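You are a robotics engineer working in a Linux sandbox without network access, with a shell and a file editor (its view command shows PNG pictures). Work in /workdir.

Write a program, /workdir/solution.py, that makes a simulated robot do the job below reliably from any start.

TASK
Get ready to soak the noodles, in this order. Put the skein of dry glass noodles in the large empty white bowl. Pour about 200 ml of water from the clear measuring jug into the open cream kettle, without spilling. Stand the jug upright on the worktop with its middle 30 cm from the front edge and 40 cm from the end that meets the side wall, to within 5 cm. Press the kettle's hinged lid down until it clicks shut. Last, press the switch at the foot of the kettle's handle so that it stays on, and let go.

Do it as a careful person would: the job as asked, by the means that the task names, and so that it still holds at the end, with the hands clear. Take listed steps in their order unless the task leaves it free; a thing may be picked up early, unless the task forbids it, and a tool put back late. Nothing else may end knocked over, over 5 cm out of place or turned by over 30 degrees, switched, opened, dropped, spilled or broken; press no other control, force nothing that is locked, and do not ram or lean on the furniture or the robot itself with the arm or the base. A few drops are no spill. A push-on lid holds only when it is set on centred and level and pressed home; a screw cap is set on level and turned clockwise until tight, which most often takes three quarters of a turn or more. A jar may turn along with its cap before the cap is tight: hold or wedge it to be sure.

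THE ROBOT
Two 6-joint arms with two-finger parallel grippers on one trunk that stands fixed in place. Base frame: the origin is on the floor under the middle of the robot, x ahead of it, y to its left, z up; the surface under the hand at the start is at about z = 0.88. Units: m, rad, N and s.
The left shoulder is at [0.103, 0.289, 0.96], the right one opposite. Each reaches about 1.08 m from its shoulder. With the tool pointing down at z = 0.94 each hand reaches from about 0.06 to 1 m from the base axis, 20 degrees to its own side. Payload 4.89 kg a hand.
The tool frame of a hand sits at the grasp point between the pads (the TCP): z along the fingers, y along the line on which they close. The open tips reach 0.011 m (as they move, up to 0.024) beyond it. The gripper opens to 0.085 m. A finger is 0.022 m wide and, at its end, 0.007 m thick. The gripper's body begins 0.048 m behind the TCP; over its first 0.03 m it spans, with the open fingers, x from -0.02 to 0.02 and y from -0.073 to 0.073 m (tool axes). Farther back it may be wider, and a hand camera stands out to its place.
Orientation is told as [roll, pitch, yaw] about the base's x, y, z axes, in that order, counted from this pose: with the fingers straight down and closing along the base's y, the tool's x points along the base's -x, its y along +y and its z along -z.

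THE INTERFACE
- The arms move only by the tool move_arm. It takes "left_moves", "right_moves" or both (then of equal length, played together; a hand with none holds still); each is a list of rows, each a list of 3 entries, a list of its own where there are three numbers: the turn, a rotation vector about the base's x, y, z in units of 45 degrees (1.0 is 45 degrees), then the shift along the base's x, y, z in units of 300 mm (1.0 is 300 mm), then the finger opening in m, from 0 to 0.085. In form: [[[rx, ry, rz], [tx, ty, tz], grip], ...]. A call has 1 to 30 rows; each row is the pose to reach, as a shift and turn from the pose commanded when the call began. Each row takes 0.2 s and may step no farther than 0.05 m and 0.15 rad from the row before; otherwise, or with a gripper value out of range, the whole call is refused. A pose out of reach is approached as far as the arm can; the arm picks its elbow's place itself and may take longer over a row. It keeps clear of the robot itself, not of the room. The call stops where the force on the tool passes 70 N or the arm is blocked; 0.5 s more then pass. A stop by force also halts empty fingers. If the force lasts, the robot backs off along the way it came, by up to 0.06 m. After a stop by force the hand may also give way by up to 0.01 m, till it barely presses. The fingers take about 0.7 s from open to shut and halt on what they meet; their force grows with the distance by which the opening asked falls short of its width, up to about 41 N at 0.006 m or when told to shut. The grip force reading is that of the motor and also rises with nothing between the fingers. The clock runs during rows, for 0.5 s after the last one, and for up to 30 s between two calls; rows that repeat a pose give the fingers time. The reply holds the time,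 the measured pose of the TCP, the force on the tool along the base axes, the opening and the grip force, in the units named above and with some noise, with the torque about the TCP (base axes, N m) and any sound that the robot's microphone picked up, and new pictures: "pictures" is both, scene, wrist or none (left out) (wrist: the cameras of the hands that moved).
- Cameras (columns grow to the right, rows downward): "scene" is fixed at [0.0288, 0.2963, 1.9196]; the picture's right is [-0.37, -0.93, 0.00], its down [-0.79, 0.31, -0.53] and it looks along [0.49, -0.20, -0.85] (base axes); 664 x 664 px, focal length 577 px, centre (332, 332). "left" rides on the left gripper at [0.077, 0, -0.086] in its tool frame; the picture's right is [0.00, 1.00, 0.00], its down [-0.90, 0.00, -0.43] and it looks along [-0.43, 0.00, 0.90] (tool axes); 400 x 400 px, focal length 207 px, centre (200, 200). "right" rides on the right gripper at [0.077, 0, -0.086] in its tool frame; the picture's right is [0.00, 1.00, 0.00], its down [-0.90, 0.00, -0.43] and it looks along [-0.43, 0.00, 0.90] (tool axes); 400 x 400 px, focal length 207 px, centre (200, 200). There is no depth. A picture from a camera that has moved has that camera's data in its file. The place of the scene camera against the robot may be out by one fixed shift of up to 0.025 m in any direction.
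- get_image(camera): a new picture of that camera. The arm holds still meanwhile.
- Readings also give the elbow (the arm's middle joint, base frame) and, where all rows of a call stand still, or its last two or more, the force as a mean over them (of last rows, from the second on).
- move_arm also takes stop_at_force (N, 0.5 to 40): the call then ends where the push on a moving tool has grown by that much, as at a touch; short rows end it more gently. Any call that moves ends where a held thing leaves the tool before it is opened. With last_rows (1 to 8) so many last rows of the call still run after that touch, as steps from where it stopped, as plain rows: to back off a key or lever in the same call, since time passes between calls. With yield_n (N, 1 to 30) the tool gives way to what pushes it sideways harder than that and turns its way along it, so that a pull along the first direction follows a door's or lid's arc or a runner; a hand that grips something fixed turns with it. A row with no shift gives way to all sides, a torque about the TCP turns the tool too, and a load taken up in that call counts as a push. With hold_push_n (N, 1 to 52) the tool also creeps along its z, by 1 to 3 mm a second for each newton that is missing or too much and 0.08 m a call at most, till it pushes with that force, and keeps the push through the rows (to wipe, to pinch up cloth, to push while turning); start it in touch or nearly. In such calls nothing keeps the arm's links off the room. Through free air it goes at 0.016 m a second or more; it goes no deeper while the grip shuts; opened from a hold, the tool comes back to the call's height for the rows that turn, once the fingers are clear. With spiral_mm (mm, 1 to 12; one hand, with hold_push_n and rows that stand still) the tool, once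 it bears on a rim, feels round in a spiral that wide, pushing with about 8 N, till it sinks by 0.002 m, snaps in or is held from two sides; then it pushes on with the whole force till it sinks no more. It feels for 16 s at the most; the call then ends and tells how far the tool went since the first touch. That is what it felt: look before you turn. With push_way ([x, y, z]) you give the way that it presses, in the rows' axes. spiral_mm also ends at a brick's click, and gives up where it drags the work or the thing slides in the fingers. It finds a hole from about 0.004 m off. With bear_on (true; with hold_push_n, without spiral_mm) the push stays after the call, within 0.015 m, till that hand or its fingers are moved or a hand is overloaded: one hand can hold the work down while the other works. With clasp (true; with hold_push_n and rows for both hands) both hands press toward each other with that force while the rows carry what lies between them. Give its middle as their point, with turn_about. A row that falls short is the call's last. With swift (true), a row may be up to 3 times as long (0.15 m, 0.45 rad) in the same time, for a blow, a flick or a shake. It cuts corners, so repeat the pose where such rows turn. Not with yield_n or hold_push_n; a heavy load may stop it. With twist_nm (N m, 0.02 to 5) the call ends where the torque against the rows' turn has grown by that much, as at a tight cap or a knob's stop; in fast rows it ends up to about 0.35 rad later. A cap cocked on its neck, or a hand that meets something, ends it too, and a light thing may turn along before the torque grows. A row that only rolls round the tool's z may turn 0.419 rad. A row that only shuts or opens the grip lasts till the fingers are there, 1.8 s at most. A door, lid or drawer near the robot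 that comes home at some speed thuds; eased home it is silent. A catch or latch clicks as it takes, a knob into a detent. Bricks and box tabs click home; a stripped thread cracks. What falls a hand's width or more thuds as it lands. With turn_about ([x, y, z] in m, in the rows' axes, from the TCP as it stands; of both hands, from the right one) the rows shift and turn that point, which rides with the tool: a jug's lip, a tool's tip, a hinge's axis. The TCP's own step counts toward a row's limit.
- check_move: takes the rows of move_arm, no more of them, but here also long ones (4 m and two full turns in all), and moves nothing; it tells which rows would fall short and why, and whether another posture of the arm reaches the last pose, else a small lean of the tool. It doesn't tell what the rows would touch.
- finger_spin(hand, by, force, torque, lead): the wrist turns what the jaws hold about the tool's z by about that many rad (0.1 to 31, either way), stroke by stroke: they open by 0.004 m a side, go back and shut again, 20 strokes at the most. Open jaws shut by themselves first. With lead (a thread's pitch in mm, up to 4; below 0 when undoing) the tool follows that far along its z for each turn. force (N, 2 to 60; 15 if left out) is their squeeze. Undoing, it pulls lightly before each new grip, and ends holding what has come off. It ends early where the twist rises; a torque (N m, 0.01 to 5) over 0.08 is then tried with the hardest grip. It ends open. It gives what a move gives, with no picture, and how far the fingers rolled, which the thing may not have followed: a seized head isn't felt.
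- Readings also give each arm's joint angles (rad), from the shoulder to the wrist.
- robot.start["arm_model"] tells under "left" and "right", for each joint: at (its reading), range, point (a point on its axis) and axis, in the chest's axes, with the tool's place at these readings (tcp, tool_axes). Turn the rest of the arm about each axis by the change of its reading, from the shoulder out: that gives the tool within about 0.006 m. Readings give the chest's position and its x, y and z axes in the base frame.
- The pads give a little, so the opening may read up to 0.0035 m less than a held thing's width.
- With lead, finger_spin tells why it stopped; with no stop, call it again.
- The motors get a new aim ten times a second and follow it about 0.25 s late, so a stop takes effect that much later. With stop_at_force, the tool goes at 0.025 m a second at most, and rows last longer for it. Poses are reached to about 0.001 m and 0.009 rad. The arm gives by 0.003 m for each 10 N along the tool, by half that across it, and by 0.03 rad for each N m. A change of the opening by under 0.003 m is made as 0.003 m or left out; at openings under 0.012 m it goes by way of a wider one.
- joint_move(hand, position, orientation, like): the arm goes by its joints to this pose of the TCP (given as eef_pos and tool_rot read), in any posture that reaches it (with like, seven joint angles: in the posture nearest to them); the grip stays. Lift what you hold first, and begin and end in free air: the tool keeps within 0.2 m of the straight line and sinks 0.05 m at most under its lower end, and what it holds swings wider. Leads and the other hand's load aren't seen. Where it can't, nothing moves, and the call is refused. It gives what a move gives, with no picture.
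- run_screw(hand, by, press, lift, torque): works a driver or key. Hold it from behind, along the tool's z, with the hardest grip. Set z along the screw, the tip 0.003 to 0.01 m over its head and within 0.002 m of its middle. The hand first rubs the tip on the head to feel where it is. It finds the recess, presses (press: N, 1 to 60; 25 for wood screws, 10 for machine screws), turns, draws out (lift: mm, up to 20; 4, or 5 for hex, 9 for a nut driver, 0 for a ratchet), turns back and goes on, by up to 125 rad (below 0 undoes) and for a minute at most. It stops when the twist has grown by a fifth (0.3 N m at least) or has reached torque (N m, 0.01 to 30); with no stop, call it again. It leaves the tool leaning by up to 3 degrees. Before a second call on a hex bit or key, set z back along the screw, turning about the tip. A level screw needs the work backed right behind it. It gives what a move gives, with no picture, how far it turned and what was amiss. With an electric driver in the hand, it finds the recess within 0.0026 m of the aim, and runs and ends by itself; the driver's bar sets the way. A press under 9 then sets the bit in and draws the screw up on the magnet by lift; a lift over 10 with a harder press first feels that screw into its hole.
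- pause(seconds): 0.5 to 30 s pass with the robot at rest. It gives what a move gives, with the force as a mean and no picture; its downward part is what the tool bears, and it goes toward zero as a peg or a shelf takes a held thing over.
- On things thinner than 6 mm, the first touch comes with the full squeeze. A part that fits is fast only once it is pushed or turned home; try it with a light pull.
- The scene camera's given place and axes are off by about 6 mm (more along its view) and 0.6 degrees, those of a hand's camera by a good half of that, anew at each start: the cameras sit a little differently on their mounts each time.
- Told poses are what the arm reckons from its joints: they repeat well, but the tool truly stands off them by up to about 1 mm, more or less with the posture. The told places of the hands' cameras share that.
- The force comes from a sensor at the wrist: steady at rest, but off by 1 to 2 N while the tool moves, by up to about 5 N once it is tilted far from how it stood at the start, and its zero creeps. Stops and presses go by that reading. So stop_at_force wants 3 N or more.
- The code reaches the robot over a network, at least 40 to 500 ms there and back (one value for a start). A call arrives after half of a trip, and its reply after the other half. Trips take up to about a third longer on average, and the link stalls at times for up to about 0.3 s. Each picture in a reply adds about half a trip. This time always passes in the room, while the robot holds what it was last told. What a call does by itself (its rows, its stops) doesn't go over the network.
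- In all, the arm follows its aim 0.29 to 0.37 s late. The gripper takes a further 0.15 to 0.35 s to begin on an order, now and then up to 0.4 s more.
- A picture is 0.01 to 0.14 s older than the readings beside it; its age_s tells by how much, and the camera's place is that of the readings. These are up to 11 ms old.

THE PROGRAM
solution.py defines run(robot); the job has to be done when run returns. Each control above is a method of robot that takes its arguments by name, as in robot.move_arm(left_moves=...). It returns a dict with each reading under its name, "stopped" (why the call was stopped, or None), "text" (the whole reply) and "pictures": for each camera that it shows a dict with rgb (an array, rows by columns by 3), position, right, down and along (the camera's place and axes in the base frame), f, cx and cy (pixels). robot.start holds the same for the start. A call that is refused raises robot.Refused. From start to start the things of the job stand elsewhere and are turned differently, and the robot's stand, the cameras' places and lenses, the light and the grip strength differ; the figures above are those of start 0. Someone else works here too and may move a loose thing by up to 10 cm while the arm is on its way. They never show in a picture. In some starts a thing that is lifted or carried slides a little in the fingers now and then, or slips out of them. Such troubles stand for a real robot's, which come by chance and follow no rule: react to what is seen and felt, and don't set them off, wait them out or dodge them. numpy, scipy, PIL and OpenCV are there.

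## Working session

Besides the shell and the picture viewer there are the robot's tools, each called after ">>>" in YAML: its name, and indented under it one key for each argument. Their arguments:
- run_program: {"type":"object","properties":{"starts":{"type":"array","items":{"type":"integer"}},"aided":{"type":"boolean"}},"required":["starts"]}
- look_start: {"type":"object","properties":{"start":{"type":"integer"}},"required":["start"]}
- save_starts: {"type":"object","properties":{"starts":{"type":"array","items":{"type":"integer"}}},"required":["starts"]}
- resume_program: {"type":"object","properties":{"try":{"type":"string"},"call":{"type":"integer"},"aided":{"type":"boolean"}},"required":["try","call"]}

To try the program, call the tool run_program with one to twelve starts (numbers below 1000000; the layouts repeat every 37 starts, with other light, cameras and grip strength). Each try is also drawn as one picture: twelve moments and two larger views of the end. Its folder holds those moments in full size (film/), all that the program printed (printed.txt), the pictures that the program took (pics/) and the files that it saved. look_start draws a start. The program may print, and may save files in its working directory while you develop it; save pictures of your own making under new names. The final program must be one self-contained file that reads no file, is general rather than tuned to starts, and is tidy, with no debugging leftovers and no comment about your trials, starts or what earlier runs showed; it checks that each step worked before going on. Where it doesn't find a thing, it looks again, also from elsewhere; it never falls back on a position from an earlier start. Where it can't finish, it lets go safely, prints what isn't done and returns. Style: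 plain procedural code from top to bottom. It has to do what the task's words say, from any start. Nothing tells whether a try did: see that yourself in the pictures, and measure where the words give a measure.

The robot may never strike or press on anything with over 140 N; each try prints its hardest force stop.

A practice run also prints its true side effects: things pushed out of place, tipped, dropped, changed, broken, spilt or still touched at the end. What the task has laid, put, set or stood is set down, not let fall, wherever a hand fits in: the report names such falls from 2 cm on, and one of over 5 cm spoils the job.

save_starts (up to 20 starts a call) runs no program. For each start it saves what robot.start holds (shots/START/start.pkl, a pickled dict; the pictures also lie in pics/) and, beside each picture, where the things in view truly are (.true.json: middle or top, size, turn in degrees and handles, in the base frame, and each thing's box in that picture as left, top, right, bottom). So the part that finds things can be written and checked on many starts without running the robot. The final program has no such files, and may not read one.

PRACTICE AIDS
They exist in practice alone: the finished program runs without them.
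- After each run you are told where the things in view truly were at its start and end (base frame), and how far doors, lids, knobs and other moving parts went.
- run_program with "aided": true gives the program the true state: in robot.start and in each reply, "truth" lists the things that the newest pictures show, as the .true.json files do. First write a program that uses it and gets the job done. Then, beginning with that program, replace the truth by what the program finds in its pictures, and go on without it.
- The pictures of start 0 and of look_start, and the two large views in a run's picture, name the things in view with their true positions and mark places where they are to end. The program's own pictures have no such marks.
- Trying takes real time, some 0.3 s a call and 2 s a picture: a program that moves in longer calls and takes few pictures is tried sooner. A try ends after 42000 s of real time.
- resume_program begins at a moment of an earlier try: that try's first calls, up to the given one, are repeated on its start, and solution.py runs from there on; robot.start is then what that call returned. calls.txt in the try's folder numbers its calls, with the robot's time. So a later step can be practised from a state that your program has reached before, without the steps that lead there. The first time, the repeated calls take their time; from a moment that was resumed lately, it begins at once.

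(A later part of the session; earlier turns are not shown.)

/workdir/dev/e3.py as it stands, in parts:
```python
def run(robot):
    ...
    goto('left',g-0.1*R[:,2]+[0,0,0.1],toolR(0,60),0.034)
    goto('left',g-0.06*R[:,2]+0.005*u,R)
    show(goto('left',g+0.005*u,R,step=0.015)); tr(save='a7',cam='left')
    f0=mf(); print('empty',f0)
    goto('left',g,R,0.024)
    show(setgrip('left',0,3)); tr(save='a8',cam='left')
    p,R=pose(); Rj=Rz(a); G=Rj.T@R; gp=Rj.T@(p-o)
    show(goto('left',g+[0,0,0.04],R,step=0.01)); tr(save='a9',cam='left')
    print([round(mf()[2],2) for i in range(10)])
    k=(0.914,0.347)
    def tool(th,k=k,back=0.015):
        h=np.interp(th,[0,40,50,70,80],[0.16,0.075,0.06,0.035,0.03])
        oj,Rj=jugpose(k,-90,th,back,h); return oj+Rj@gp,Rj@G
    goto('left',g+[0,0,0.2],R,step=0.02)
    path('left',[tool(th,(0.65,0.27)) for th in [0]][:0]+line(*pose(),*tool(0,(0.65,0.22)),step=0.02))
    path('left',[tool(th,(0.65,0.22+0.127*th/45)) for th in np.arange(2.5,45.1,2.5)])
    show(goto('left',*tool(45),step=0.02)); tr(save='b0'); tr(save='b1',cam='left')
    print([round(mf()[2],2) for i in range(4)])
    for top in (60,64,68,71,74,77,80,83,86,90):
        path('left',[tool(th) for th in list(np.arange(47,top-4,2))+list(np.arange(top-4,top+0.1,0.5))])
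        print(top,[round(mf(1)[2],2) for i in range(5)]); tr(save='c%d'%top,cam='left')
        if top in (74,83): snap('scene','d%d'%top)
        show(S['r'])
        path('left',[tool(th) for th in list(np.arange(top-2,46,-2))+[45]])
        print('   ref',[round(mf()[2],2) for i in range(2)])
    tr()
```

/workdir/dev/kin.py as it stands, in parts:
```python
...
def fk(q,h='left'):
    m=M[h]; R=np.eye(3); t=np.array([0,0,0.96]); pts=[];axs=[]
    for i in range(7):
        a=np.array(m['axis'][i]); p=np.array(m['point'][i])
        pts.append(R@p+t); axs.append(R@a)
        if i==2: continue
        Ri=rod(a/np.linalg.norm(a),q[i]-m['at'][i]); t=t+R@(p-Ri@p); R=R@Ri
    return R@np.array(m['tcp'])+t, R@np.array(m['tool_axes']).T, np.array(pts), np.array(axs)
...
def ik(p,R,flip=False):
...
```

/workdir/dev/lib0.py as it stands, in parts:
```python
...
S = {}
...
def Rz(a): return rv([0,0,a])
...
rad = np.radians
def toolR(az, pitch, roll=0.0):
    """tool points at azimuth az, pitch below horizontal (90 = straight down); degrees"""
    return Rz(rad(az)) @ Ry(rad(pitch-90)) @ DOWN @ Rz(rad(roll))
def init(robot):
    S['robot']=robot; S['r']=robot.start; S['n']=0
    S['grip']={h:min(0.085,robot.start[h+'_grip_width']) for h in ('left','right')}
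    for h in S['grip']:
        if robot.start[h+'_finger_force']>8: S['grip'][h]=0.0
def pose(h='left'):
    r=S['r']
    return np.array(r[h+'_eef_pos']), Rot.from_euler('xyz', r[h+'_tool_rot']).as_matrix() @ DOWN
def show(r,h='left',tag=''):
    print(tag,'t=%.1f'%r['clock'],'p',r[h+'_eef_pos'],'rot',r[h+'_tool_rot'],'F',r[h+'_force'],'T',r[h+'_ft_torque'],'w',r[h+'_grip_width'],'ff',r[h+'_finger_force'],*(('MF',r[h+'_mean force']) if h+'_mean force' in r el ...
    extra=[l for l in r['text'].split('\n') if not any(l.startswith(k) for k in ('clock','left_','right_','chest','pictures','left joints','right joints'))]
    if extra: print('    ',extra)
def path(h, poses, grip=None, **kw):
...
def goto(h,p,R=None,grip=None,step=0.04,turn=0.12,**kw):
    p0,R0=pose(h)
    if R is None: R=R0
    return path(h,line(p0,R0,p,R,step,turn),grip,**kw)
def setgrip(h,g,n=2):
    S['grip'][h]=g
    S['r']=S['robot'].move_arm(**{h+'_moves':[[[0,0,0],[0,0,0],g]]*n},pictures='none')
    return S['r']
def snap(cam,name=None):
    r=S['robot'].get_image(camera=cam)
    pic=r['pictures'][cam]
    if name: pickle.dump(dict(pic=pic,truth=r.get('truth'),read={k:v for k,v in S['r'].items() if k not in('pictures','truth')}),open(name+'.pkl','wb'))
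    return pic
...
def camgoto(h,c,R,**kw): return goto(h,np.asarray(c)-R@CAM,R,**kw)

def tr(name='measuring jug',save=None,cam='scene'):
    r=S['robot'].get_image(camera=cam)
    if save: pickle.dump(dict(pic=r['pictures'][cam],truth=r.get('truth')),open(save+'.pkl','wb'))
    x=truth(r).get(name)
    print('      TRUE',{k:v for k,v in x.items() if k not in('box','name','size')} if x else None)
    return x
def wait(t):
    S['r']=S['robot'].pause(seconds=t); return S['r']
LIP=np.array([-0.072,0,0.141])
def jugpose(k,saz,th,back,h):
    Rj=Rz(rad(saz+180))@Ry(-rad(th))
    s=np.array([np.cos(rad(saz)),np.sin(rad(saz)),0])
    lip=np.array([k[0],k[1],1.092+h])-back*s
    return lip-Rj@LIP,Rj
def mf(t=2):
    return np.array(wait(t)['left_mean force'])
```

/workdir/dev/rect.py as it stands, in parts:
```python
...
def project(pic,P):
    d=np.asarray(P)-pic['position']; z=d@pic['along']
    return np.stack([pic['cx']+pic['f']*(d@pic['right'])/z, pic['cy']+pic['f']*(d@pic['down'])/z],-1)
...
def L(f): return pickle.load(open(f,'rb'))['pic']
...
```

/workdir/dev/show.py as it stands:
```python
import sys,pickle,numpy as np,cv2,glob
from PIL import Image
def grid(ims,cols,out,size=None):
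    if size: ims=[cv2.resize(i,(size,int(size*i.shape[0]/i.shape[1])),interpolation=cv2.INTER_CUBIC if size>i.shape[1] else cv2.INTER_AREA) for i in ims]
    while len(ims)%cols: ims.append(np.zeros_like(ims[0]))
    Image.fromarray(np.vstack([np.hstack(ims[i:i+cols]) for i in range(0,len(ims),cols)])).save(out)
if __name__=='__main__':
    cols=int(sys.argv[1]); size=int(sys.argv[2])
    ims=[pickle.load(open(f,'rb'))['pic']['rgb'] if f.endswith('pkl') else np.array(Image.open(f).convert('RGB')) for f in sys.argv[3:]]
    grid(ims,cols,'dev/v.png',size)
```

>>> resume_program:
  try: "005_start4"
  call: 35
  aided: true

```text
start 4: the program crashed; ended at 117 s after 32 calls; force stops 0; side effects: measuring jug tipped; measuring jug is still touched; picture: runs/006_start4/film.png
truly, at the start (base frame, m): skein of dry glass noodles middle [0.372, 0.121, 0.895], turned -82.0 degrees; soaking bowl middle [0.461, -0.296, 0.922], turned 63.0 degrees; measuring jug middle [0.519, 0.095, 0.952], turned 84.0 degrees; kettle middle [0.925, 0.317, 0.994], turned -70.0 degrees; worktop left of the sink top [0.45, -0.1, 0.88], turned -90.0 degrees; kettle lid middle [0.933, 0.297, 1.152], turned to 82.0 degrees (shut 0.0, open 82.0); kettle switch middle [0.842, 0.262, 0.918], turned to 0.0 degrees (shut 0.0, open 14.0)
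truly, at the end (base frame, m): skein of dry glass noodles middle [0.461, -0.297, 0.926], turned -59.0 degrees; soaking bowl middle [0.461, -0.296, 0.922], turned 63.0 degrees; measuring jug middle [0.655, 0.469, 1.171], turned 90.0 degrees; kettle middle [0.925, 0.317, 0.994], turned -70.0 degrees; worktop left of the sink top [0.45, -0.1, 0.88], turned -90.0 degrees; kettle lid middle [0.933, 0.297, 1.152], turned to 82.0 degrees (shut 0.0, open 82.0); kettle switch middle [0.842, 0.262, 0.918], turned to 0.0 degrees (shut 0.0, open 14.0); dish cloth middle [0.691, 0.376, 0.896], its own corners [[0.66, 0.407, 0.881], [0.62, 0.327, 0.882], [0.762, 0.317, 0.881], [0.788, 0.493, 0.892]], 30% lying open
truly, parts that move: kettle lid turns from 0 (shut) to 82 (open) degrees: 82 at the start, 82 to 82 on the way, 82 at the end; kettle switch turns from 0 (shut) to 14 (open) degrees: 0 at the start, 0 to 0 on the way, 0 at the end; induction plate heat dial turns from 210 (shut) to 0 (open) degrees: 210 at the start, 210 to 210 on the way, 210 at the end; kitchen scale tare button slides from 0 (shut) to 2 (open) mm: -0 at the start, -0 to -0 on the way, -0 at the end
, 'foot_top_z': [0.88, 1.025], 'handles': [[0.55, 0.245, 0.96]]}
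empty [-1.12 -0.13 -1.45]
 t=67.5 p [0.5408, 0.2443, 0.9575] rot [-0.04, -1.046, 0.035] F [-0.6, -0.3, 0.6] T [-0.43, -0.28, -0.07] w 0.01 ff 39.7 MF [-0.47, -0.44, -0.3] 
      TRUE {'centre': [0.55, 0.164, 0.953], 'yaw': 90.0, 'tilt': 0, 'foot_top_z': [0.88, 1.025], 'handles': [[0.55, 0.245, 0.96]]}
 t=69.4 p [0.5405, 0.2446, 0.9972] rot [-0.003, -1.045, 0.002] F [-0.6, -0.3, -5.4] T [0.44, -0.25, -0.01] w 0.0096 ff 39.8 q [0.14, 0.15, 0.0, 2.52, 3.7, 1.7, 0.08] 
      TRUE {'centre': [0.55, 0.165, 0.989], 'yaw': 90.0, 'tilt': 2, 'foot_top_z': [0.914, 1.065], 'handles': [[0.55, 0.245, 1.0]]}
[np.float64(-5.65), np.float64(-5.64), np.float64(-5.63), np.float64(-5.64), np.float64(-5.63), np.float64(-5.63), np.float64(-5.65), np.float64(-5.65), np.float64(-5.69), np.float64(-5.69)]
 t=105.9 p [0.646, 0.5205, 1.2323] rot [1.093, -0.672, -0.878] F [-0.4, -0.4, -6.3] T [0.38, -0.34, -0.02] w 0.01 ff 40.3 q [-0.41, -0.1, 0.0, 2.08, 3.18, 1.54, -0.85] STOP
     ['the left forearm leant on something, up to 38 N', 'hardest press of base, trunk or arm so far: 31 N', 'stops so far: 1', 'stopped in row 2 (left hand): the arm was blocked; the commanded pose is now the measured one']
      TRUE {'centre': [0.655, 0.469, 1.171], 'yaw': 90.0, 'tilt': 47, 'foot_top_z': [1.058, 1.284], 'handles': [[0.655, 0.519, 1.234]]}
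      TRUE {'centre': [0.655, 0.469, 1.171], 'yaw': 90.0, 'tilt': 47, 'foot_top_z': [1.058, 1.284], 'handles': [[0.655, 0.519, 1.234]]}
[np.float64(-6.22), np.float64(-6.19), np.float64(-6.17), np.float64(-6.2)]
Traceback (most recent call last):
  File "solution.py", line 98, in run
    path('left',[tool(th) for th in list(np.arange(47,top-4,2))+list(np.arange(top-4,top+0.1,0.5))])
    ~~~~^^^^^^^^^^^^^^^^^^^^^^^^^^^^^^^^^^^^^^^^^^^^^^^^^^^^^^^^^^^^^^^^^^^^^^^^^^^^^^^^^^^^^^^^^^^^
  File "solution.py", line 31, in path
    S['r']=S['robot'].move_arm(**{h+'_moves':rows},**kw)
           ~~~~~~~~~~~~~~~~~~~^^^^^^^^^^^^^^^^^^^^^^^^^^
Refused: row 1 steps farther than a row can; nothing moved
```

```bash
cd /workdir && cat > dev/search.py <<'E'
import sys; sys.path.insert(0,'dev')
from kin import *
from lib0 import jugpose,LIP
p,R,pts,axs=fk([-0.41,-0.1,0,2.08,3.18,1.54,-0.85]); print(p,pts[4],axs[4])
def wally(p,R):
    q,m=ik(p,R); _,_,pts,axs=fk(q); return pts[4][1],m,q
for kx,ky in ((0.914,0.347),(1.014,0.347),(0.964,0.397)):
  print('kettle',kx,ky)
  for pitch in (20,25,30):
    for th in (45,55,65,75,85):
        out=[]
        for saz in (-50,-60,-65,-70,-75,-80,-90):
            G=toolR(-90,pitch); g=np.array([0.094,0,0.08])-0.011*G[:,2]
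            h=np.interp(th,[0,40,50,70,80],[0.16,0.075,0.06,0.035,0.03])
            o,Rj=jugpose((kx,ky),saz,th,0.015,h)
            y,m,q=wally(o+Rj@g,Rj@G)
            out.append('%d: %3.0f/%3.0f'%(saz,1000*m,1000*(ky+0.253-y)))
        print(pitch,th,'  '.join(out))
E
python3 dev/search.py
```

```text
[0.64729447 0.520999   1.23249084] [0.35366715 0.53999034 1.22694844] [ 3.98558533e-01 -9.17102800e-01 -9.39238109e-18]
kettle 0.914 0.347
20 45 -50: 207/192  -60: 215/149  -65: 217/127  -70: 216/106  -75: 214/ 85  -80: 208/ 64  -90: 191/ 24
20 55 -50: 185/210  -60: 196/169  -65: 200/148  -70: 202/127  -75: 202/106  -80: 200/ 86  -90: 188/ 46
20 65 -50: 159/230  -60: 175/192  -65: 182/172  -70: 187/151  -75: 189/131  -80: 190/110  -90: 185/ 70
20 75 -50: 130/253  -60: 151/216  -65: 161/197  -70: 169/177  -75: 175/157  -80: 178/137  -90: 180/ 96
20 85 -50:  95/277  -60: 124/242  -65: 136/224  -70: 148/204  -75: 157/184  -80: 164/164  -90: 172/124
25 45 -50: 194/197  -60: 202/157  -65: 204/137  -70: 204/117  -75: 202/ 97  -80: 198/ 77  -90: 183/ 39
25 55 -50: 172/216  -60: 183/179  -65: 187/160  -70: 189/140  -75: 190/120  -80: 188/100  -90: 180/ 62
25 65 -50: 147/238  -60: 161/203  -65: 167/184  -70: 173/165  -75: 176/146  -80: 178/126  -90: 176/ 88
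25 75 -50: 117/261  -60: 136/229  -65: 145/211  -70: 153/192  -75: 160/173  -80: 166/154  -90: 170/115
25 85 -50:  78/286  -60: 105/255  -65: 119/238  -70: 131/220  -75: 141/202  -80: 150/183  -90: 162/144
30 45 -50: 180/200  -60: 187/164  -65: 189/145  -70: 189/126  -75: 188/107  -80: 185/ 89  -90: 173/ 52
30 55 -50: 159/221  -60: 169/187  -65: 172/169  -70: 175/151  -75: 176/133  -80: 176/114  -90: 170/ 78
30 65 -50: 136/243  -60: 147/212  -65: 153/196  -70: 158/178  -75: 162/160  -80: 165/142  -90: 166/105
30 75 -50: 107/267  -60: 121/239  -65: 130/223  -70: 138/206  -75: 145/189  -80: 152/171  -90: 159/134
30 85 -50:  64/293  -60:  87/267  -65: 101/252  -70: 113/235  -75: 125/218  -80: 135/200  -90: 150/163
kettle 1.014 0.347
20 45 -50: 114/192  -60: 122/149  -65: 123/127  -70: 122/105  -75: 119/ 84  -80: 113/ 62  -90:  96/ 22
20 55 -50:  92/210  -60: 103/169  -65: 106/148  -70: 108/127  -75: 107/106  -80: 105/ 85  -90:  93/ 44
20 65 -50:  66/231  -60:  82/192  -65:  88/172  -70:  92/151  -75:  94/130  -80:  95/110  -90:  89/ 69
20 75 -50:  36/253  -60:  58/216  -65:  67/197  -70:  74/177  -75:  80/157  -80:  83/136  -90:  84/ 96
20 85 -50:   2/276  -60:  30/242  -65:  43/224  -70:  53/204  -75:  62/184  -80:  69/164  -90:  77/124
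25 45 -50: 103/197  -60: 109/157  -65: 111/136  -70: 110/116  -75: 108/ 95  -80: 103/ 75  -90:  89/ 37
25 55 -50:  80/217  -60:  90/179  -65:  93/159  -70:  95/139  -75:  96/119  -80:  94/100  -90:  85/ 61
25 65 -50:  55/238  -60:  68/203  -65:  74/184  -70:  79/165  -75:  82/146  -80:  84/126  -90:  81/ 87
25 75 -50:  24/261  -60:  42/229  -65:  51/211  -70:  59/192  -75:  66/173  -80:  71/154  -90:  75/115
25 85 -50: -16/284  -60:  12/255  -65:  25/238  -70:  37/220  -75:  47/202  -80:  56/183  -90:  67/144
30 45 -50:  89/200  -60:  96/164  -65:  97/145  -70:  97/125  -75:  95/106  -80:  92/ 87  -90:  79/ 50
30 55 -50:  68/221  -60:  77/187  -65:  80/169  -70:  82/151  -75:  83/132  -80:  82/113  -90:  76/ 77
30 65 -50:  44/244  -60:  55/213  -65:  60/196  -70:  65/178  -75:  69/160  -80:  71/141  -90:  71/105
30 75 -50:  14/268  -60:  28/239  -65:  36/223  -70:  44/206  -75:  51/189  -80:  57/170  -90:  64/134
30 85 -50: -30/290  -60:  -6/266  -65:   7/252  -70:  19/235  -75:  31/218  -80:  40/200  -90:  55/163
kettle 0.964 0.397
20 45 -50: 166/195  -60: 172/152  -65: 172/131  -70: 170/109  -75: 166/ 88  -80: 159/ 67  -90: 139/ 28
20 55 -50: 145/213  -60: 155/172  -65: 157/151  -70: 158/130  -75: 156/109  -80: 152/ 89  -90: 138/ 49
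20 65 -50: 121/232  -60: 135/194  -65: 141/174  -70: 144/153  -75: 145/133  -80: 144/112  -90: 136/ 73
20 75 -50:  93/254  -60: 113/217  -65: 121/198  -70: 128/178  -75: 132/158  -80: 135/138  -90: 133/ 98
20 85 -50:  60/276  -60:  88/242  -65:  99/224  -70: 109/205  -75: 117/185  -80: 123/165  -90: 128/125
25 45 -50: 154/201  -60: 159/161  -65: 160/140  -70: 158/120  -75: 155/100  -80: 149/ 80  -90: 132/ 42
25 55 -50: 132/220  -60: 142/182  -65: 144/162  -70: 145/143  -75: 145/123  -80: 142/103  -90: 131/ 65
25 65 -50: 108/241  -60: 121/205  -65: 127/187  -70: 131/167  -75: 133/148  -80: 134/129  -90: 129/ 91
25 75 -50:  79/263  -60:  98/230  -65: 106/212  -70: 114/194  -75: 119/175  -80: 123/156  -90: 125/117
25 85 -50:  42/286  -60:  70/255  -65:  82/238  -70:  93/221  -75: 103/202  -80: 110/183  -90: 119/145
30 45 -50: 140/205  -60: 145/168  -65: 146/149  -70: 145/130  -75: 142/111  -80: 138/ 92  -90: 123/ 56
30 55 -50: 119/225  -60: 128/191  -65: 130/173  -70: 132/154  -75: 132/136  -80: 130/117  -90: 122/ 81
30 65 -50:  96/247  -60: 107/215  -65: 113/198  -70: 117/180  -75: 120/162  -80: 122/144  -90: 120/108
30 75 -50:  67/270  -60:  82/241  -65:  91/225  -70:  99/208  -75: 105/190  -80: 110/172  -90: 115/136
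30 85 -50:  26/294  -60:  52/267  -65:  65/252  -70:  76/235  -75:  87/218  -80:  96/201  -90: 108/164
```

```bash
cd /workdir && sed -i 's/jugpose(k,-90,th,back,h)/jugpose(k,-73,th,back,h)/; s/(0.65,0.22+0.127\*th\/45)/(0.7,0.2+0.1*th\/45)/; s/tool(0,(0.65,0.22))/tool(0,(0.7,0.2))/; s/round(mf(1)\[2\],2)/float(mf(1)[2])/; s/round(mf()\[2\],2)/float(mf()[2])/' dev/e3.py && sed -i 's/for i in range(10)\])/for i in range(2)])/' dev/e3.py && cat dev/lib0.py dev/e3.py > solution.py
```

```text
(no output)
```

>>> resume_program:
  try: "005_start4"
  call: 35
  aided: true

```text
start 4: the program ran to its end; ended at 318 s after 126 calls; force stops 0; side effects: measuring jug tipped; spilled 6 ml or g; measuring jug is still touched; something was spilt; picture: runs/007_start4/film.png
truly, at the start (base frame, m): skein of dry glass noodles middle [0.372, 0.121, 0.895], turned -82.0 degrees; soaking bowl middle [0.461, -0.296, 0.922], turned 63.0 degrees; measuring jug middle [0.519, 0.095, 0.952], turned 84.0 degrees; kettle middle [0.925, 0.317, 0.994], turned -70.0 degrees; worktop left of the sink top [0.45, -0.1, 0.88], turned -90.0 degrees; kettle lid middle [0.933, 0.297, 1.152], turned to 82.0 degrees (shut 0.0, open 82.0); kettle switch middle [0.842, 0.262, 0.918], turned to 0.0 degrees (shut 0.0, open 14.0)
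truly, at the end (base frame, m): skein of dry glass noodles middle [0.461, -0.297, 0.926], turned -59.0 degrees; soaking bowl middle [0.461, -0.296, 0.922], turned 63.0 degrees; measuring jug middle [0.877, 0.466, 1.17], turned 106.0 degrees; kettle middle [0.925, 0.317, 0.994], turned -70.0 degrees; worktop left of the sink top [0.45, -0.1, 0.88], turned -90.0 degrees; kettle lid middle [0.933, 0.297, 1.152], turned to 81.9 degrees (shut 0.0, open 82.0); kettle switch middle [0.842, 0.262, 0.918], turned to 0.0 degrees (shut 0.0, open 14.0); kettle base middle [0.914, 0.347, 0.891], turned -70.0 degrees; dish cloth middle [0.691, 0.376, 0.896], its own corners [[0.66, 0.407, 0.881], [0.62, 0.327, 0.882], [0.762, 0.317, 0.881], [0.788, 0.493, 0.892]], 30% lying open
truly, parts that move: kettle lid turns from 0 (shut) to 82 (open) degrees: 82 at the start, 81.9 to 82 on the way, 81.9 at the end; kettle switch turns from 0 (shut) to 14 (open) degrees: 0 at the start, 0 to 0 on the way, 0 at the end; induction plate heat dial turns from 210 (shut) to 0 (open) degrees: 210 at the start, 210 to 210 on the way, 210 at the end
67, -5.6, -5.57]
      TRUE {'centre': [0.881, 0.451, 1.185], 'yaw': 106.0, 'tilt': 72, 'foot_top_z': [1.08, 1.29], 'handles': [[0.876, 0.468, 1.264]]}
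 t=169.1 p [0.8674, 0.4665, 1.263] rot [1.393, -0.309, -0.728] F [0.2, -0.8, -5.4] T [0.38, -0.35, 0.06] w 0.01 ff 39.6 MF [0.2, -1.04, -5.57] 
   ref [-5.1, -5.09]
74 [-5.53, -5.46, -5.43, -5.39, -5.41]
      TRUE {'centre': [0.883, 0.448, 1.188], 'yaw': 106.0, 'tilt': 75, 'foot_top_z': [1.085, 1.29], 'handles': [[0.879, 0.461, 1.267]]}
 t=190.7 p [0.8698, 0.4595, 1.2665] rot [1.428, -0.265, -0.735] F [0.2, -1.1, -5.6] T [0.44, -0.4, 0.08] w 0.01 ff 39.6 MF [0.29, -1.18, -5.41] 
   ref [-4.85, -4.81]
77 [-4.81, -4.75, -4.73, -4.72, -4.7]
      TRUE {'centre': [0.884, 0.445, 1.191], 'yaw': 105.0, 'tilt': 78, 'foot_top_z': [1.091, 1.291], 'handles': [[0.881, 0.454, 1.271]]}
 t=212.7 p [0.8723, 0.4524, 1.2704] rot [1.45, -0.22, -0.738] F [0.3, -1.1, -4.6] T [0.36, -0.33, 0.09] w 0.01 ff 39.7 MF [0.25, -1.07, -4.7] 
   ref [-4.42, -4.44]
80 [-4.8, -4.78, -4.74, -4.69, -4.67]
      TRUE {'centre': [0.884, 0.442, 1.194], 'yaw': 104.0, 'tilt': 81, 'foot_top_z': [1.096, 1.291], 'handles': [[0.883, 0.447, 1.274]]}
 t=235.5 p [0.8738, 0.445, 1.2735] rot [1.478, -0.173, -0.747] F [0.4, -1.4, -4.7] T [0.37, -0.37, 0.11] w 0.01 ff 39.6 MF [0.28, -1.41, -4.67] 
   ref [-4.25, -4.24]
83 [-4.34, -4.28, -4.21, -4.18, -4.16]
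      TRUE {'centre': [0.886, 0.438, 1.199], 'yaw': 105.0, 'tilt': 84, 'foot_top_z': [1.105, 1.292], 'handles': [[0.886, 0.439, 1.279]]}
 t=258.7 p [0.8769, 0.437, 1.2787] rot [1.511, -0.124, -0.749] F [0.2, -1.2, -4.2] T [0.32, -0.35, 0.1] w 0.01 ff 39.8 MF [0.12, -1.16, -4.16] 
   ref [-3.78, -3.81]
86 [-4.7, -4.69, -4.65, -4.67, -4.68]
      TRUE {'centre': [0.886, 0.434, 1.203], 'yaw': 94.0, 'tilt': 87, 'foot_top_z': [1.112, 1.294], 'handles': [[0.888, 0.431, 1.283]]}
 t=282.8 p [0.8793, 0.4293, 1.2827] rot [1.527, -0.078, -0.752] F [0.1, -1.0, -4.9] T [0.4, -0.42, 0.06] w 0.01 ff 39.3 MF [0.19, -1.11, -4.68] 
   ref [-3.78, -3.77]
90 [-4.52, -4.5, -4.52, -4.55, -4.58]
      TRUE {'centre': [0.888, 0.428, 1.208], 'yaw': -48.0, 'tilt': 91, 'foot_top_z': [1.12, 1.295], 'handles': [[0.891, 0.42, 1.288]]}
 t=307.3 p [0.882, 0.4182, 1.2874] rot [1.564, -0.028, -0.756] F [0.1, -1.8, -4.4] T [0.32, -0.39, 0.13] w 0.01 ff 39.8 MF [0.19, -1.64, -4.58] 
   ref [-4.01, -3.99]
      TRUE {'centre': [0.877, 0.466, 1.17], 'yaw': 106.0, 'tilt': 46, 'foot_top_z': [1.057, 1.284], 'handles': [[0.863, 0.515, 1.234]]}
```

```bash
cd /workdir && d=runs/007_start4; grep -v "^ t=" $d/printed.txt | cut -c1-130 | head -30; python3 dev/show.py 4 440 $d/{b1,c60,c68,c74,c80,c86,d74,d83}.pkl
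```

```text
      TRUE {'centre': [0.55, 0.165, 0.952], 'yaw': 90.0, 'tilt': 0, 'foot_top_z': [0.88, 1.025], 'handles': [[0.55, 0.245, 0.96]]}
      TRUE {'centre': [0.55, 0.165, 0.952], 'yaw': 90.0, 'tilt': 0, 'foot_top_z': [0.88, 1.025], 'handles': [[0.55, 0.245, 0.96]]}
empty [-1.1   0.01 -1.41]
      TRUE {'centre': [0.55, 0.164, 0.953], 'yaw': 90.0, 'tilt': 0, 'foot_top_z': [0.88, 1.026], 'handles': [[0.55, 0.245, 0.96]]}
      TRUE {'centre': [0.55, 0.166, 0.987], 'yaw': 90.0, 'tilt': 3, 'foot_top_z': [0.911, 1.063], 'handles': [[0.551, 0.246, 0.998
[-5.66, -5.65]
      TRUE {'centre': [0.878, 0.467, 1.17], 'yaw': 106.0, 'tilt': 46, 'foot_top_z': [1.057, 1.283], 'handles': [[0.864, 0.515, 1.2
      TRUE {'centre': [0.878, 0.467, 1.171], 'yaw': 106.0, 'tilt': 46, 'foot_top_z': [1.058, 1.284], 'handles': [[0.864, 0.515, 1.
[-6.58, -6.66, -6.68, -6.67]
60 [-6.97, -6.95, -6.95, -6.96, -6.99]
      TRUE {'centre': [0.879, 0.461, 1.179], 'yaw': 106.0, 'tilt': 61, 'foot_top_z': [1.068, 1.29], 'handles': [[0.87, 0.492, 1.25
   ref [-6.48, -6.5]
64 [-6.75, -6.6, -6.55, -6.5, -6.46]
      TRUE {'centre': [0.88, 0.458, 1.181], 'yaw': 107.0, 'tilt': 65, 'foot_top_z': [1.072, 1.29], 'handles': [[0.872, 0.484, 1.25
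   ref [-5.81, -5.81]
68 [-5.93, -5.83, -5.76, -5.73, -5.74]
      TRUE {'centre': [0.88, 0.454, 1.182], 'yaw': 106.0, 'tilt': 69, 'foot_top_z': [1.075, 1.29], 'handles': [[0.874, 0.475, 1.26
   ref [-5.37, -5.34]
71 [-5.79, -5.68, -5.67, -5.6, -5.57]
      TRUE {'centre': [0.881, 0.451, 1.185], 'yaw': 106.0, 'tilt': 72, 'foot_top_z': [1.08, 1.29], 'handles': [[0.876, 0.468, 1.26
   ref [-5.1, -5.09]
74 [-5.53, -5.46, -5.43, -5.39, -5.41]
      TRUE {'centre': [0.883, 0.448, 1.188], 'yaw': 106.0, 'tilt': 75, 'foot_top_z': [1.085, 1.29], 'handles': [[0.879, 0.461, 1.2
   ref [-4.85, -4.81]
77 [-4.81, -4.75, -4.73, -4.72, -4.7]
      TRUE {'centre': [0.884, 0.445, 1.191], 'yaw': 105.0, 'tilt': 78, 'foot_top_z': [1.091, 1.291], 'handles': [[0.881, 0.454, 1.
   ref [-4.42, -4.44]
80 [-4.8, -4.78, -4.74, -4.69, -4.67]
      TRUE {'centre': [0.884, 0.442, 1.194], 'yaw': 104.0, 'tilt': 81, 'foot_top_z': [1.096, 1.291], 'handles': [[0.883, 0.447, 1.
   ref [-4.25, -4.24]
```

View /workdir/dev/v.png

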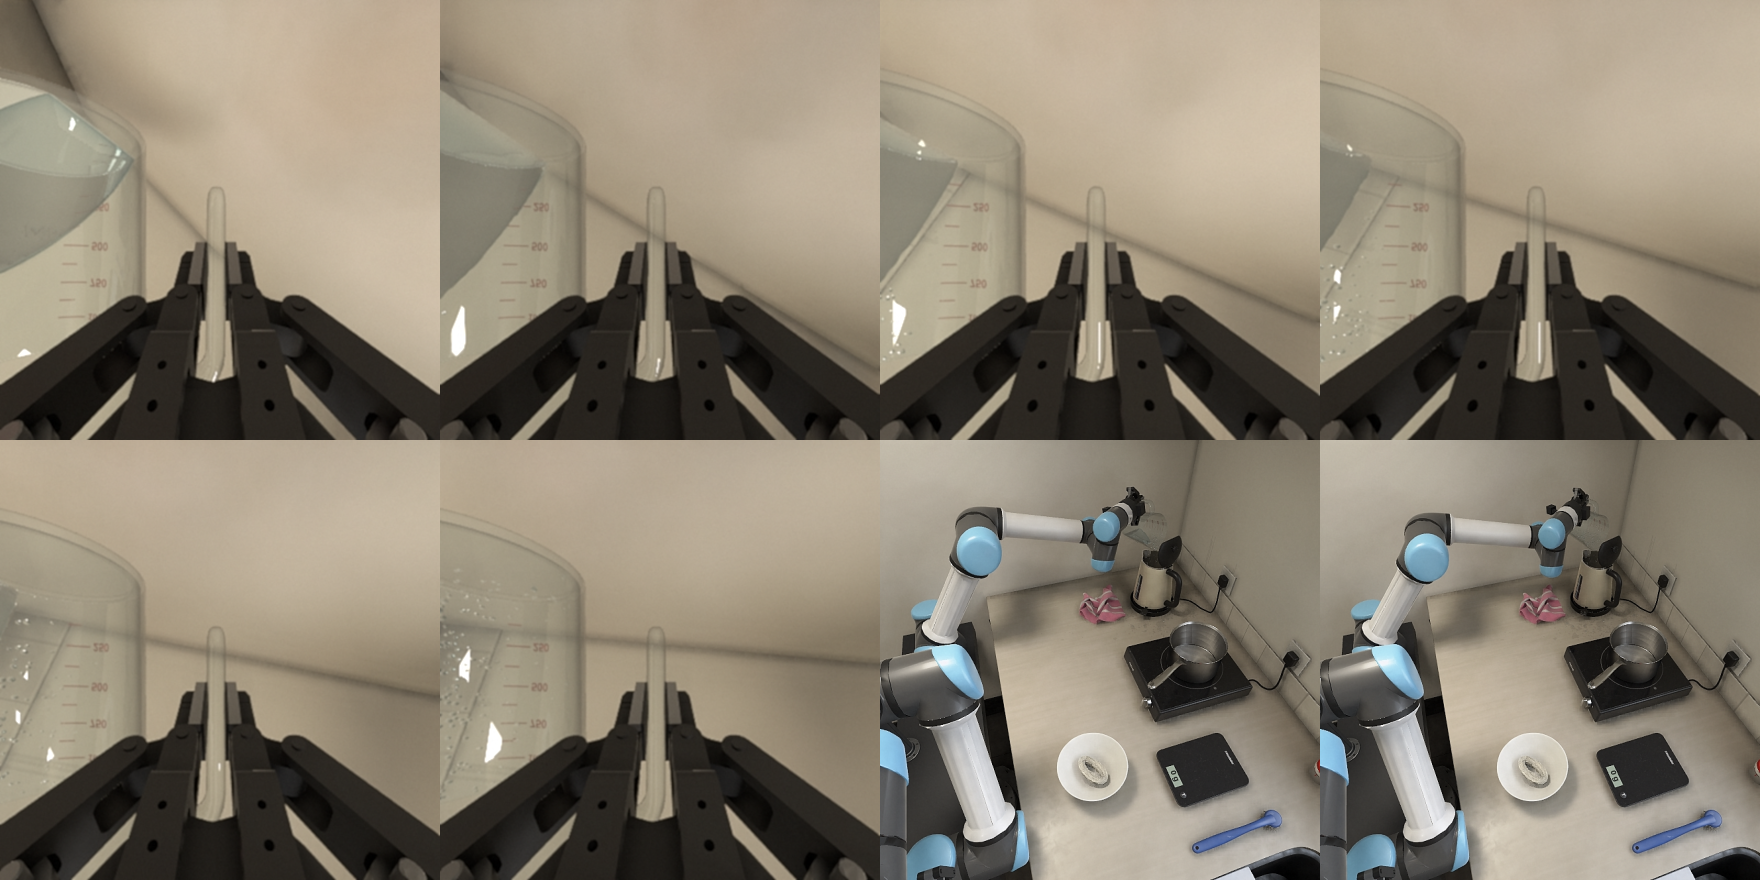

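```bash
cd /workdir && d=runs/007_start4; ls $d/film | tr '\n' ' '; python3 - <<'E'
import sys; sys.path.insert(0,'dev')
from rect import *
d='runs/007_start4/'
ims=[cv2.resize(L(d+f+'.pkl')['rgb'][40:300,290:550],(650,650),interpolation=cv2.INTER_CUBIC) for f in ('b0','d74','d83')]
grid(ims,3,'dev/v.png')
E
```

```text
00_54s.png 01_60s.png 02_77s.png 03_92s.png 04_111s.png 05_134s.png 06_151s.png 07_183s.png 08_217s.png 09_256s.png 10_290s.png 11_318s.png 
```

View /workdir/dev/v.png

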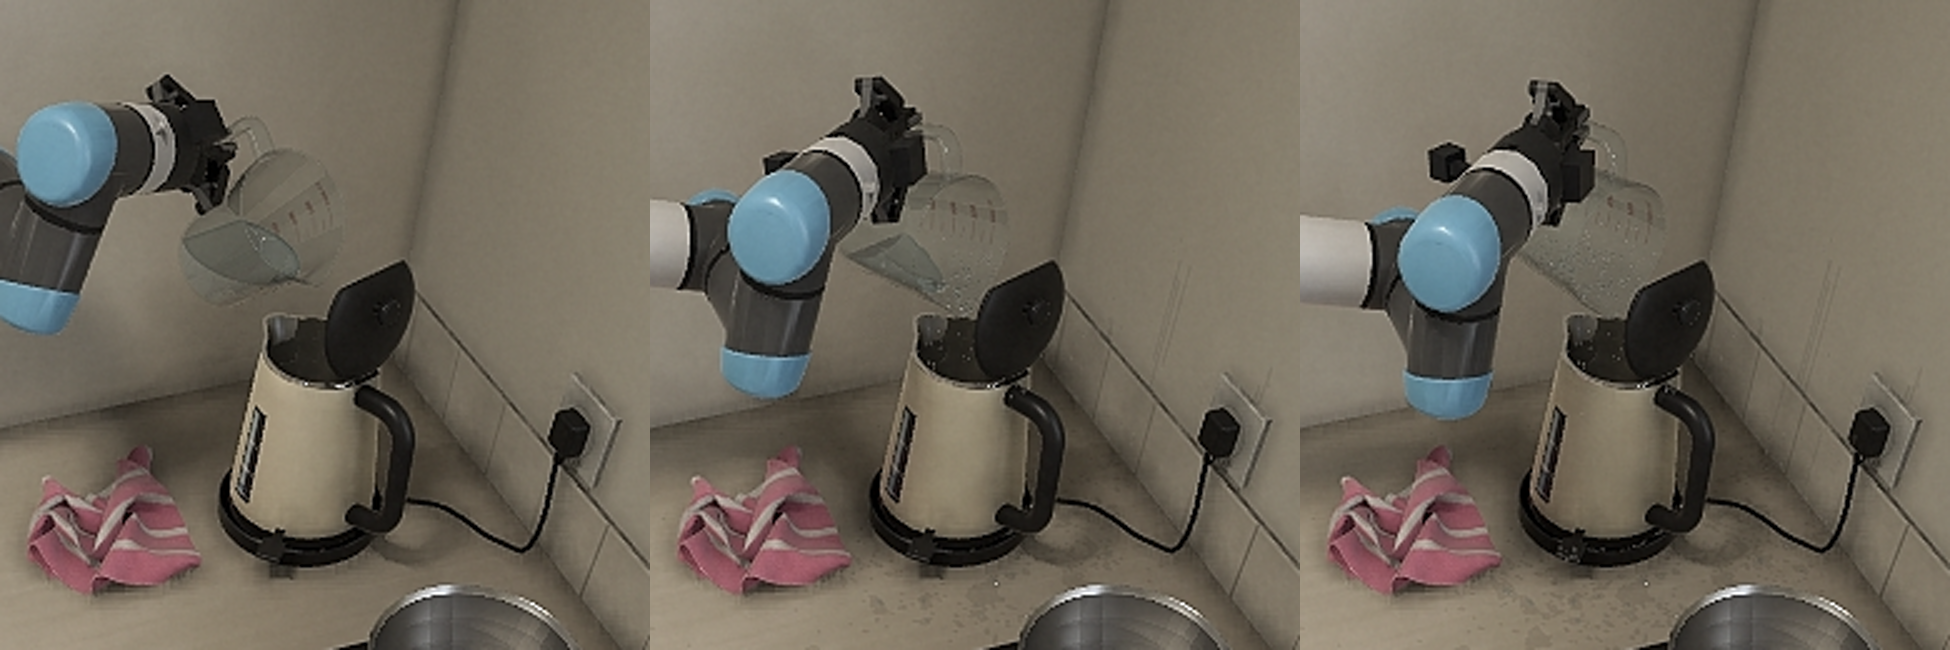

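```bash
cd /workdir && sed -n 44,62p runs/007_start4/calls.txt | tr '\n' ';'; grep "^ t=" runs/007_start4/printed.txt | head -4 | cut -c1-200
cat > dev/e4.py <<'E'
def lookat(c,t,up=(0,0,1)):
    a=np.asarray(t,float)-c; a/=np.linalg.norm(a)
    az=np.degrees(np.arctan2(a[1],a[0])); el=np.degrees(np.arcsin(-a[2]))
    return toolR(az,el+25.4+8)
def run(robot):
    init(robot)
    k=(0.914,0.347)
    G=toolR(-90,30); gp=np.array([0.094,0,0.072])-0.011*G[:,2]
    def tool(th,k=k,back=BACK):
        h=np.interp(th,*HS)
        oj,Rj=jugpose(k,-73,th,back,h); return oj+Rj@gp,Rj@G
    if WATCH:
        c=np.array([0.66,0.06,1.2]); goto('right',[0.45,-0.3,1.3]); show(camgoto('right',c,lookat(c,[0.914,0.347,1.1])),'right')
    show(goto('left',*tool(45),step=0.02))
    print(mf())
    path('left',[tool(th) for th in np.arange(46,56.1,1)])
    for top in (59,62,65,68,71,74,77):
        path('left',[tool(th) for th in np.arange(top-2.5,top+0.1,0.5)])
        if WATCH: snap('right','r%d'%top);snap('scene','s%d'%top)
    wait(4)
    path('left',[tool(th) for th in list(np.arange(75,46,-2))+[45]])
    print(mf()); snap('scene','end')
BACK=0.015; HS=([0,40,50,70,80],[0.16,0.075,0.06,0.035,0.03]); WATCH=True
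E
cat dev/lib0.py dev/e4.py > solution.py
```

```text
44 67.7 s get_image;45 69.2 s move_arm;46 69.3 s get_image;47 71.9 s pause;48 74.5 s pause;49 77.0 s move_arm;50 79.6 s move_arm;51 83.9 s move_arm;52 86.8 s move_arm;53 86.9 s get_image;54 87.0 s get_image;55 89.7 s pause;56 92.2 s pause;57 94.8 s pause;58 97.4 s pause;59 100.9 s move_arm;60 102.5 s pause;61 104.1 s pause;62 105.7 s pause; t=61.4 p [0.5404, 0.25, 0.9567] rot [-0.002, -1.049, 0.0] F [-1.3, 0.3, -1.5] T [0.01, -0.35, -0.07] w 0.0345 ff 0.1 q [0.13, 0.3, 0.0, 2.55, 3.89, 1.68, 0.06] 
 t=67.6 p [0.5405, 0.2439, 0.9587] rot [-0.037, -1.049, 0.038] F [-0.6, -1.3, 0.8] T [-0.48, -0.24, -0.05] w 0.01 ff 39.7 MF [-0.49, -0.33, -0.06] 
 t=69.2 p [0.5407, 0.2454, 0.9965] rot [0.011, -1.047, -0.002] F [-0.8, -0.4, -6.0] T [0.45, -0.34, 0.0] w 0.01 ff 39.8 q [0.15, 0.15, 0.0, 2.51, 3.71, 1.71, 0.08] 
 t=86.8 p [0.8537, 0.512, 1.2331] rot [1.099, -0.677, -0.585] F [0.3, -0.5, -5.9] T [0.41, -0.2, 0.04] w 0.01 ff 40.2 q [-0.14, 0.46, 0.0, 1.4, 3.02, 2.07, -0.63] 
```

>>> resume_program:
  try: "007_start4"
  call: 54
  aided: true

```text
start 4: the program ran to its end; ended at 128 s after 30 calls; force stops 0; side effects: measuring jug tipped; measuring jug is still touched; picture: runs/008_start4/film.png
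truly, at the start (base frame, m): skein of dry glass noodles middle [0.372, 0.121, 0.895], turned -82.0 degrees; soaking bowl middle [0.461, -0.296, 0.922], turned 63.0 degrees; measuring jug middle [0.519, 0.095, 0.952], turned 84.0 degrees; kettle middle [0.925, 0.317, 0.994], turned -70.0 degrees; worktop left of the sink top [0.45, -0.1, 0.88], turned -90.0 degrees; kettle lid middle [0.933, 0.297, 1.152], turned to 82.0 degrees (shut 0.0, open 82.0); kettle switch middle [0.842, 0.262, 0.918], turned to 0.0 degrees (shut 0.0, open 14.0)
truly, at the end (base frame, m): skein of dry glass noodles middle [0.461, -0.297, 0.926], turned -59.0 degrees; soaking bowl middle [0.461, -0.296, 0.922], turned 63.0 degrees; measuring jug middle [0.876, 0.469, 1.17], turned 106.0 degrees; kettle middle [0.925, 0.317, 0.994], turned -70.0 degrees; worktop left of the sink top [0.45, -0.1, 0.88], turned -90.0 degrees; kettle lid middle [0.933, 0.297, 1.152], turned to 81.9 degrees (shut 0.0, open 82.0); kettle switch middle [0.842, 0.262, 0.918], turned to 0.0 degrees (shut 0.0, open 14.0); saucepan middle [0.813, -0.092, 1.012], turned -150.0 degrees; induction plate middle [0.865, -0.05, 0.912], turned -90.0 degrees; dish cloth middle [0.691, 0.376, 0.896], its own corners [[0.66, 0.407, 0.881], [0.62, 0.327, 0.882], [0.762, 0.317, 0.881], [0.788, 0.493, 0.892]], 30% lying open; kettle base middle [0.914, 0.347, 0.891], turned -70.0 degrees; induction plate heat dial middle [0.689, -0.13, 0.917], turned to 210.0 degrees (shut 210.0, open 0.0); kettle base plug middle [1.138, 0.21, 1.04], turned -90.0 degrees
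truly, parts that move: kettle lid turns from 0 (shut) to 82 (open) degrees: 82 at the start, 81.9 to 82 on the way, 81.9 at the end; kettle switch turns from 0 (shut) to 14 (open) degrees: 0 at the start, 0 to 0 on the way, 0 at the end; induction plate heat dial turns from 210 (shut) to 0 (open) degrees: 210 at the start, 210 to 210 on the way, 210 at the end
 t=94.4 p [0.7363, 0.1443, 1.1882] rot [0.002, -0.735, 0.845] F [-1.0, 1.1, 0.6] T [-0.15, -0.06, -0.13] w 0.0852 ff 0.2 q [0.48, 0.6, 0.0, 0.99, 2.29, 1.32, -0.28] 
 t=95.3 p [0.8535, 0.5139, 1.2327] rot [1.105, -0.658, -0.587] F [0.5, -0.9, -6.9] T [0.5, -0.28, 0.09] w 0.01 ff 39.3 q [-0.14, 0.46, 0.0, 1.4, 3.01, 2.08, -0.64] 
[ 0.47 -0.96 -6.96]
[ 0.24 -0.77 -4.02]
```

```bash
cd /workdir && python3 - <<'E'
import sys; sys.path.insert(0,'dev')
from rect import *
d='runs/008_start4/'
ims=[]
for f in ('r59','r62','r68','r77'):
    p=L(d+f+'.pkl'); u,v=project(p,[0.914,0.347,1.11]).astype(int)
    ims.append(cv2.resize(p['rgb'][v-70:v+70,u-70:u+70][::-1,::-1],(440,440),interpolation=cv2.INTER_CUBIC))
ims+=[cv2.resize(L(d+f+'.pkl')['rgb'][90:290,340:540],(440,440),interpolation=cv2.INTER_CUBIC) for f in ('s62','s68','s77','end')]
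grid(ims,4,'dev/v.png')
E
```

```text
(no output)
```

View /workdir/dev/v.png

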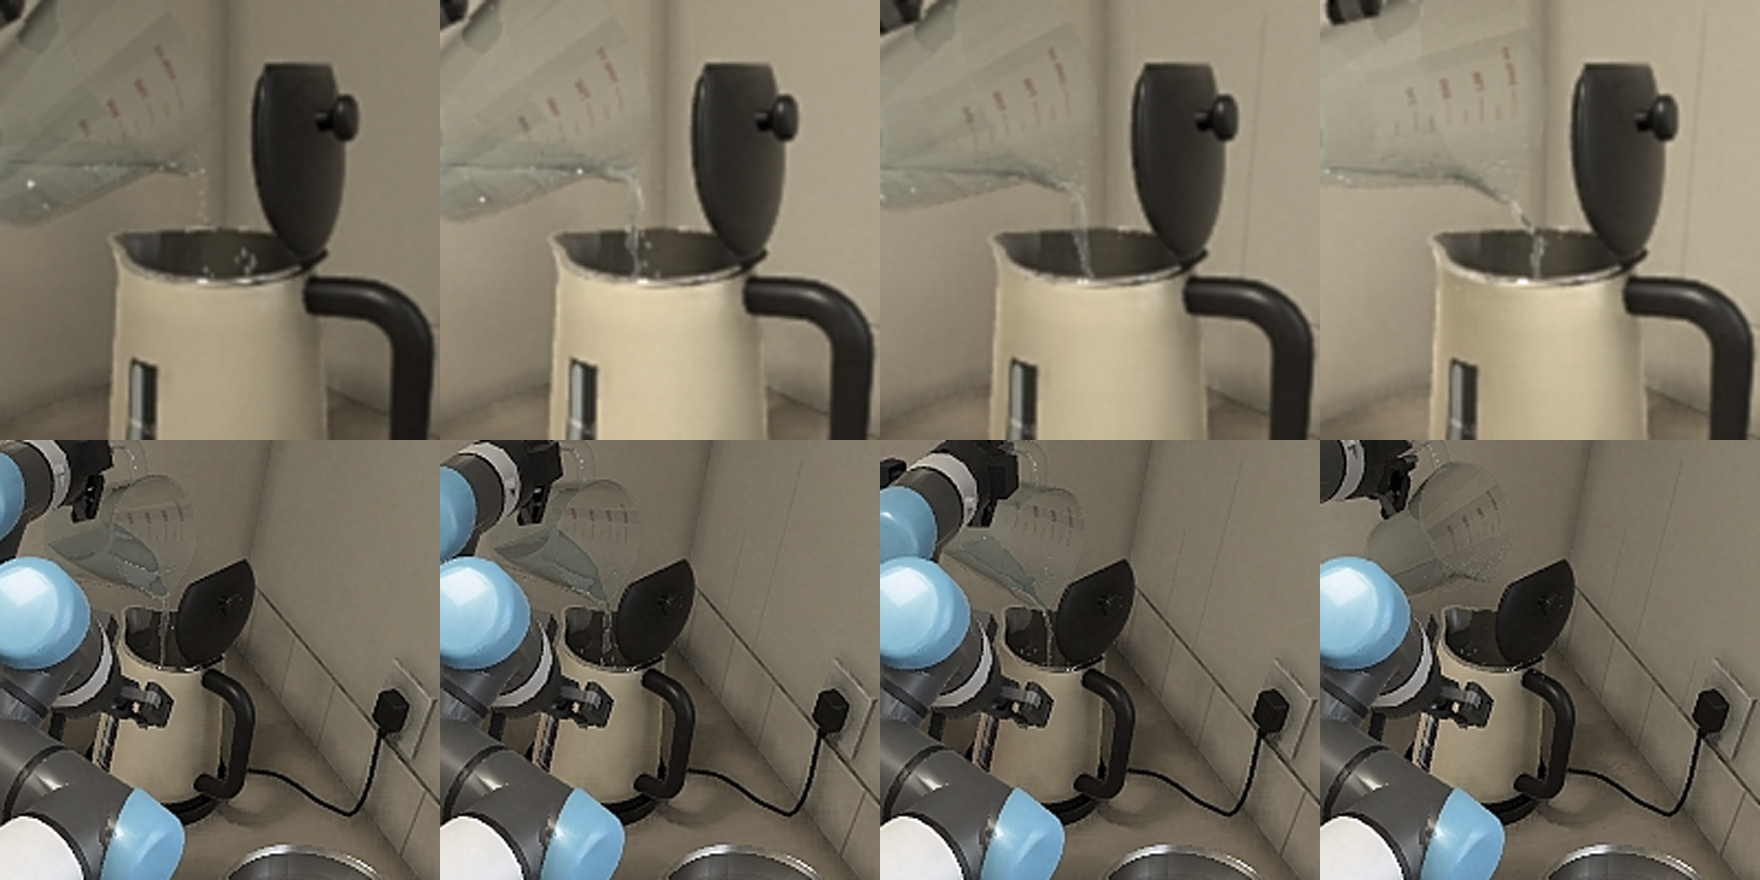

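```bash
cd /workdir && tail -2 runs/008_start4/calls.txt; cat > dev/e5.py <<'E'
def run(robot):
    init(robot)
    k=(0.914,0.347)
    G=toolR(-90,30); gp=np.array([0.094,0,0.072])-0.011*G[:,2]
    def tool(th,k=k,back=0.015):
        h=np.interp(th,[0,40,50,70,80],[0.16,0.075,0.06,0.035,0.03])
        oj,Rj=jugpose(k,-73,th,back,h); return oj+Rj@gp,Rj@G
    goto('right',[0.45,-0.3,1.3],toolR(0,90)); goto('right',[0.25,-0.55,1.3])
    goto('left',*tool(45,(0.7,0.3)),step=0.02)
    path('left',[tool(th,(0.7,0.2+0.1*th/45)) for th in np.arange(42.5,-0.1,-2.5)])
    o=np.array([0.55,0.2,0.88]); Rj=Rz(rad(90))
    g=o+Rj@gp; R=Rj@G
    goto('left',g+[0,0,0.2],R,step=0.02);goto('left',g+[0,0,0.04],R,step=0.02); snap('left','lev'); snap('scene','levs')
    for d in (0.001,0.005,0.03):
        out=[]
        for i in range(8):
            S['r']=robot.move_arm(left_moves=[[[0,0,0],[0,0,d/0.3],0],[[0,0,0],[0,0,0],0]],pictures='none')
            out.append(float(mf(1)[2]))
        print(d,out,np.mean(out),np.std(out))
    print([float(mf(10)[2]) for i in range(8)])
    goto('left',g+[0,0,0.015],R)
    show(goto('left',g+[0,0,-0.01],R,step=0.002,stop_at_force=3.5)); tr()
    show(setgrip('left',0.024)); tr(); print('empty',mf())
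    p,R=pose(); goto('left',p+[0,0.004,0],R,0.03); goto('left',p-0.07*R[:,2]+[0,0.01,0],R); tr()
    goto('left',p-0.07*R[:,2]+[0,0,0.25],toolR(0,45),0.0)
    # lid
    s=np.array([np.cos(rad(110)),np.sin(rad(110)),0]); z=np.array([0,0,1.]); piv=np.array([0.935,0.289,1.095])
    R=toolR(20,40)
    def lidpt(a,r,n): return piv+r*(np.cos(rad(a))*s+np.sin(rad(a))*z)+n*(-np.sin(rad(a))*s+np.cos(rad(a))*z)-0.018*R[:,2]
    goto('left',lidpt(82,0.105,0.05)-0.12*R[:,2]*[1,1,0],R); show(goto('left',lidpt(82,0.105,0.05),R)); snap('scene','l0'); snap('left','l0w')
    for a in (82,70,55,40,25,15):
        show(goto('left',lidpt(a,0.105,0.02),R,step=0.008),tag=a); tr('kettle lid','l%d'%a)
    show(goto('left',lidpt(0,0.10,0.02),R,step=0.004,stop_at_force=5)); tr('kettle lid','l1')
    for f in (5,10,10):
        p,_=pose(); r=goto('left',p-[0,0,0.02],R,step=0.002,stop_at_force=f); show(r); tr('kettle lid'); tr('kettle')
        if 'click' in r['text']: print(r.keys()); break
    p,_=pose(); goto('left',p+[0,0,0.05]); tr('kettle lid','l2'); snap('left','l2w')
    sw=np.array([0.839,0.258,0.922]); R=toolR(30,55)
    goto('left',p+[-0.18,-0.08,0.05],R)
    show(goto('left',sw+[0,0,0.03]-0.024*R[:,2],R)); snap('left','w0'); snap('scene','w1')
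    for f in (3,5,5,10):
        p,_=pose(); r=goto('left',p-[0,0,0.035],R,step=0.002,stop_at_force=f); show(r); tr('kettle switch'); tr('kettle')
        if 'click' in r['text']: break
    p,_=pose(); goto('left',p+[0,0,0.05]);snap('left','w2'); goto('left',p+[-0.1,0,0.1]); tr('kettle switch','w3');snap('left','w4')
E
cat dev/lib0.py dev/e5.py > solution.py
```

```text
83 127.5 s pause
84 127.5 s get_image
```

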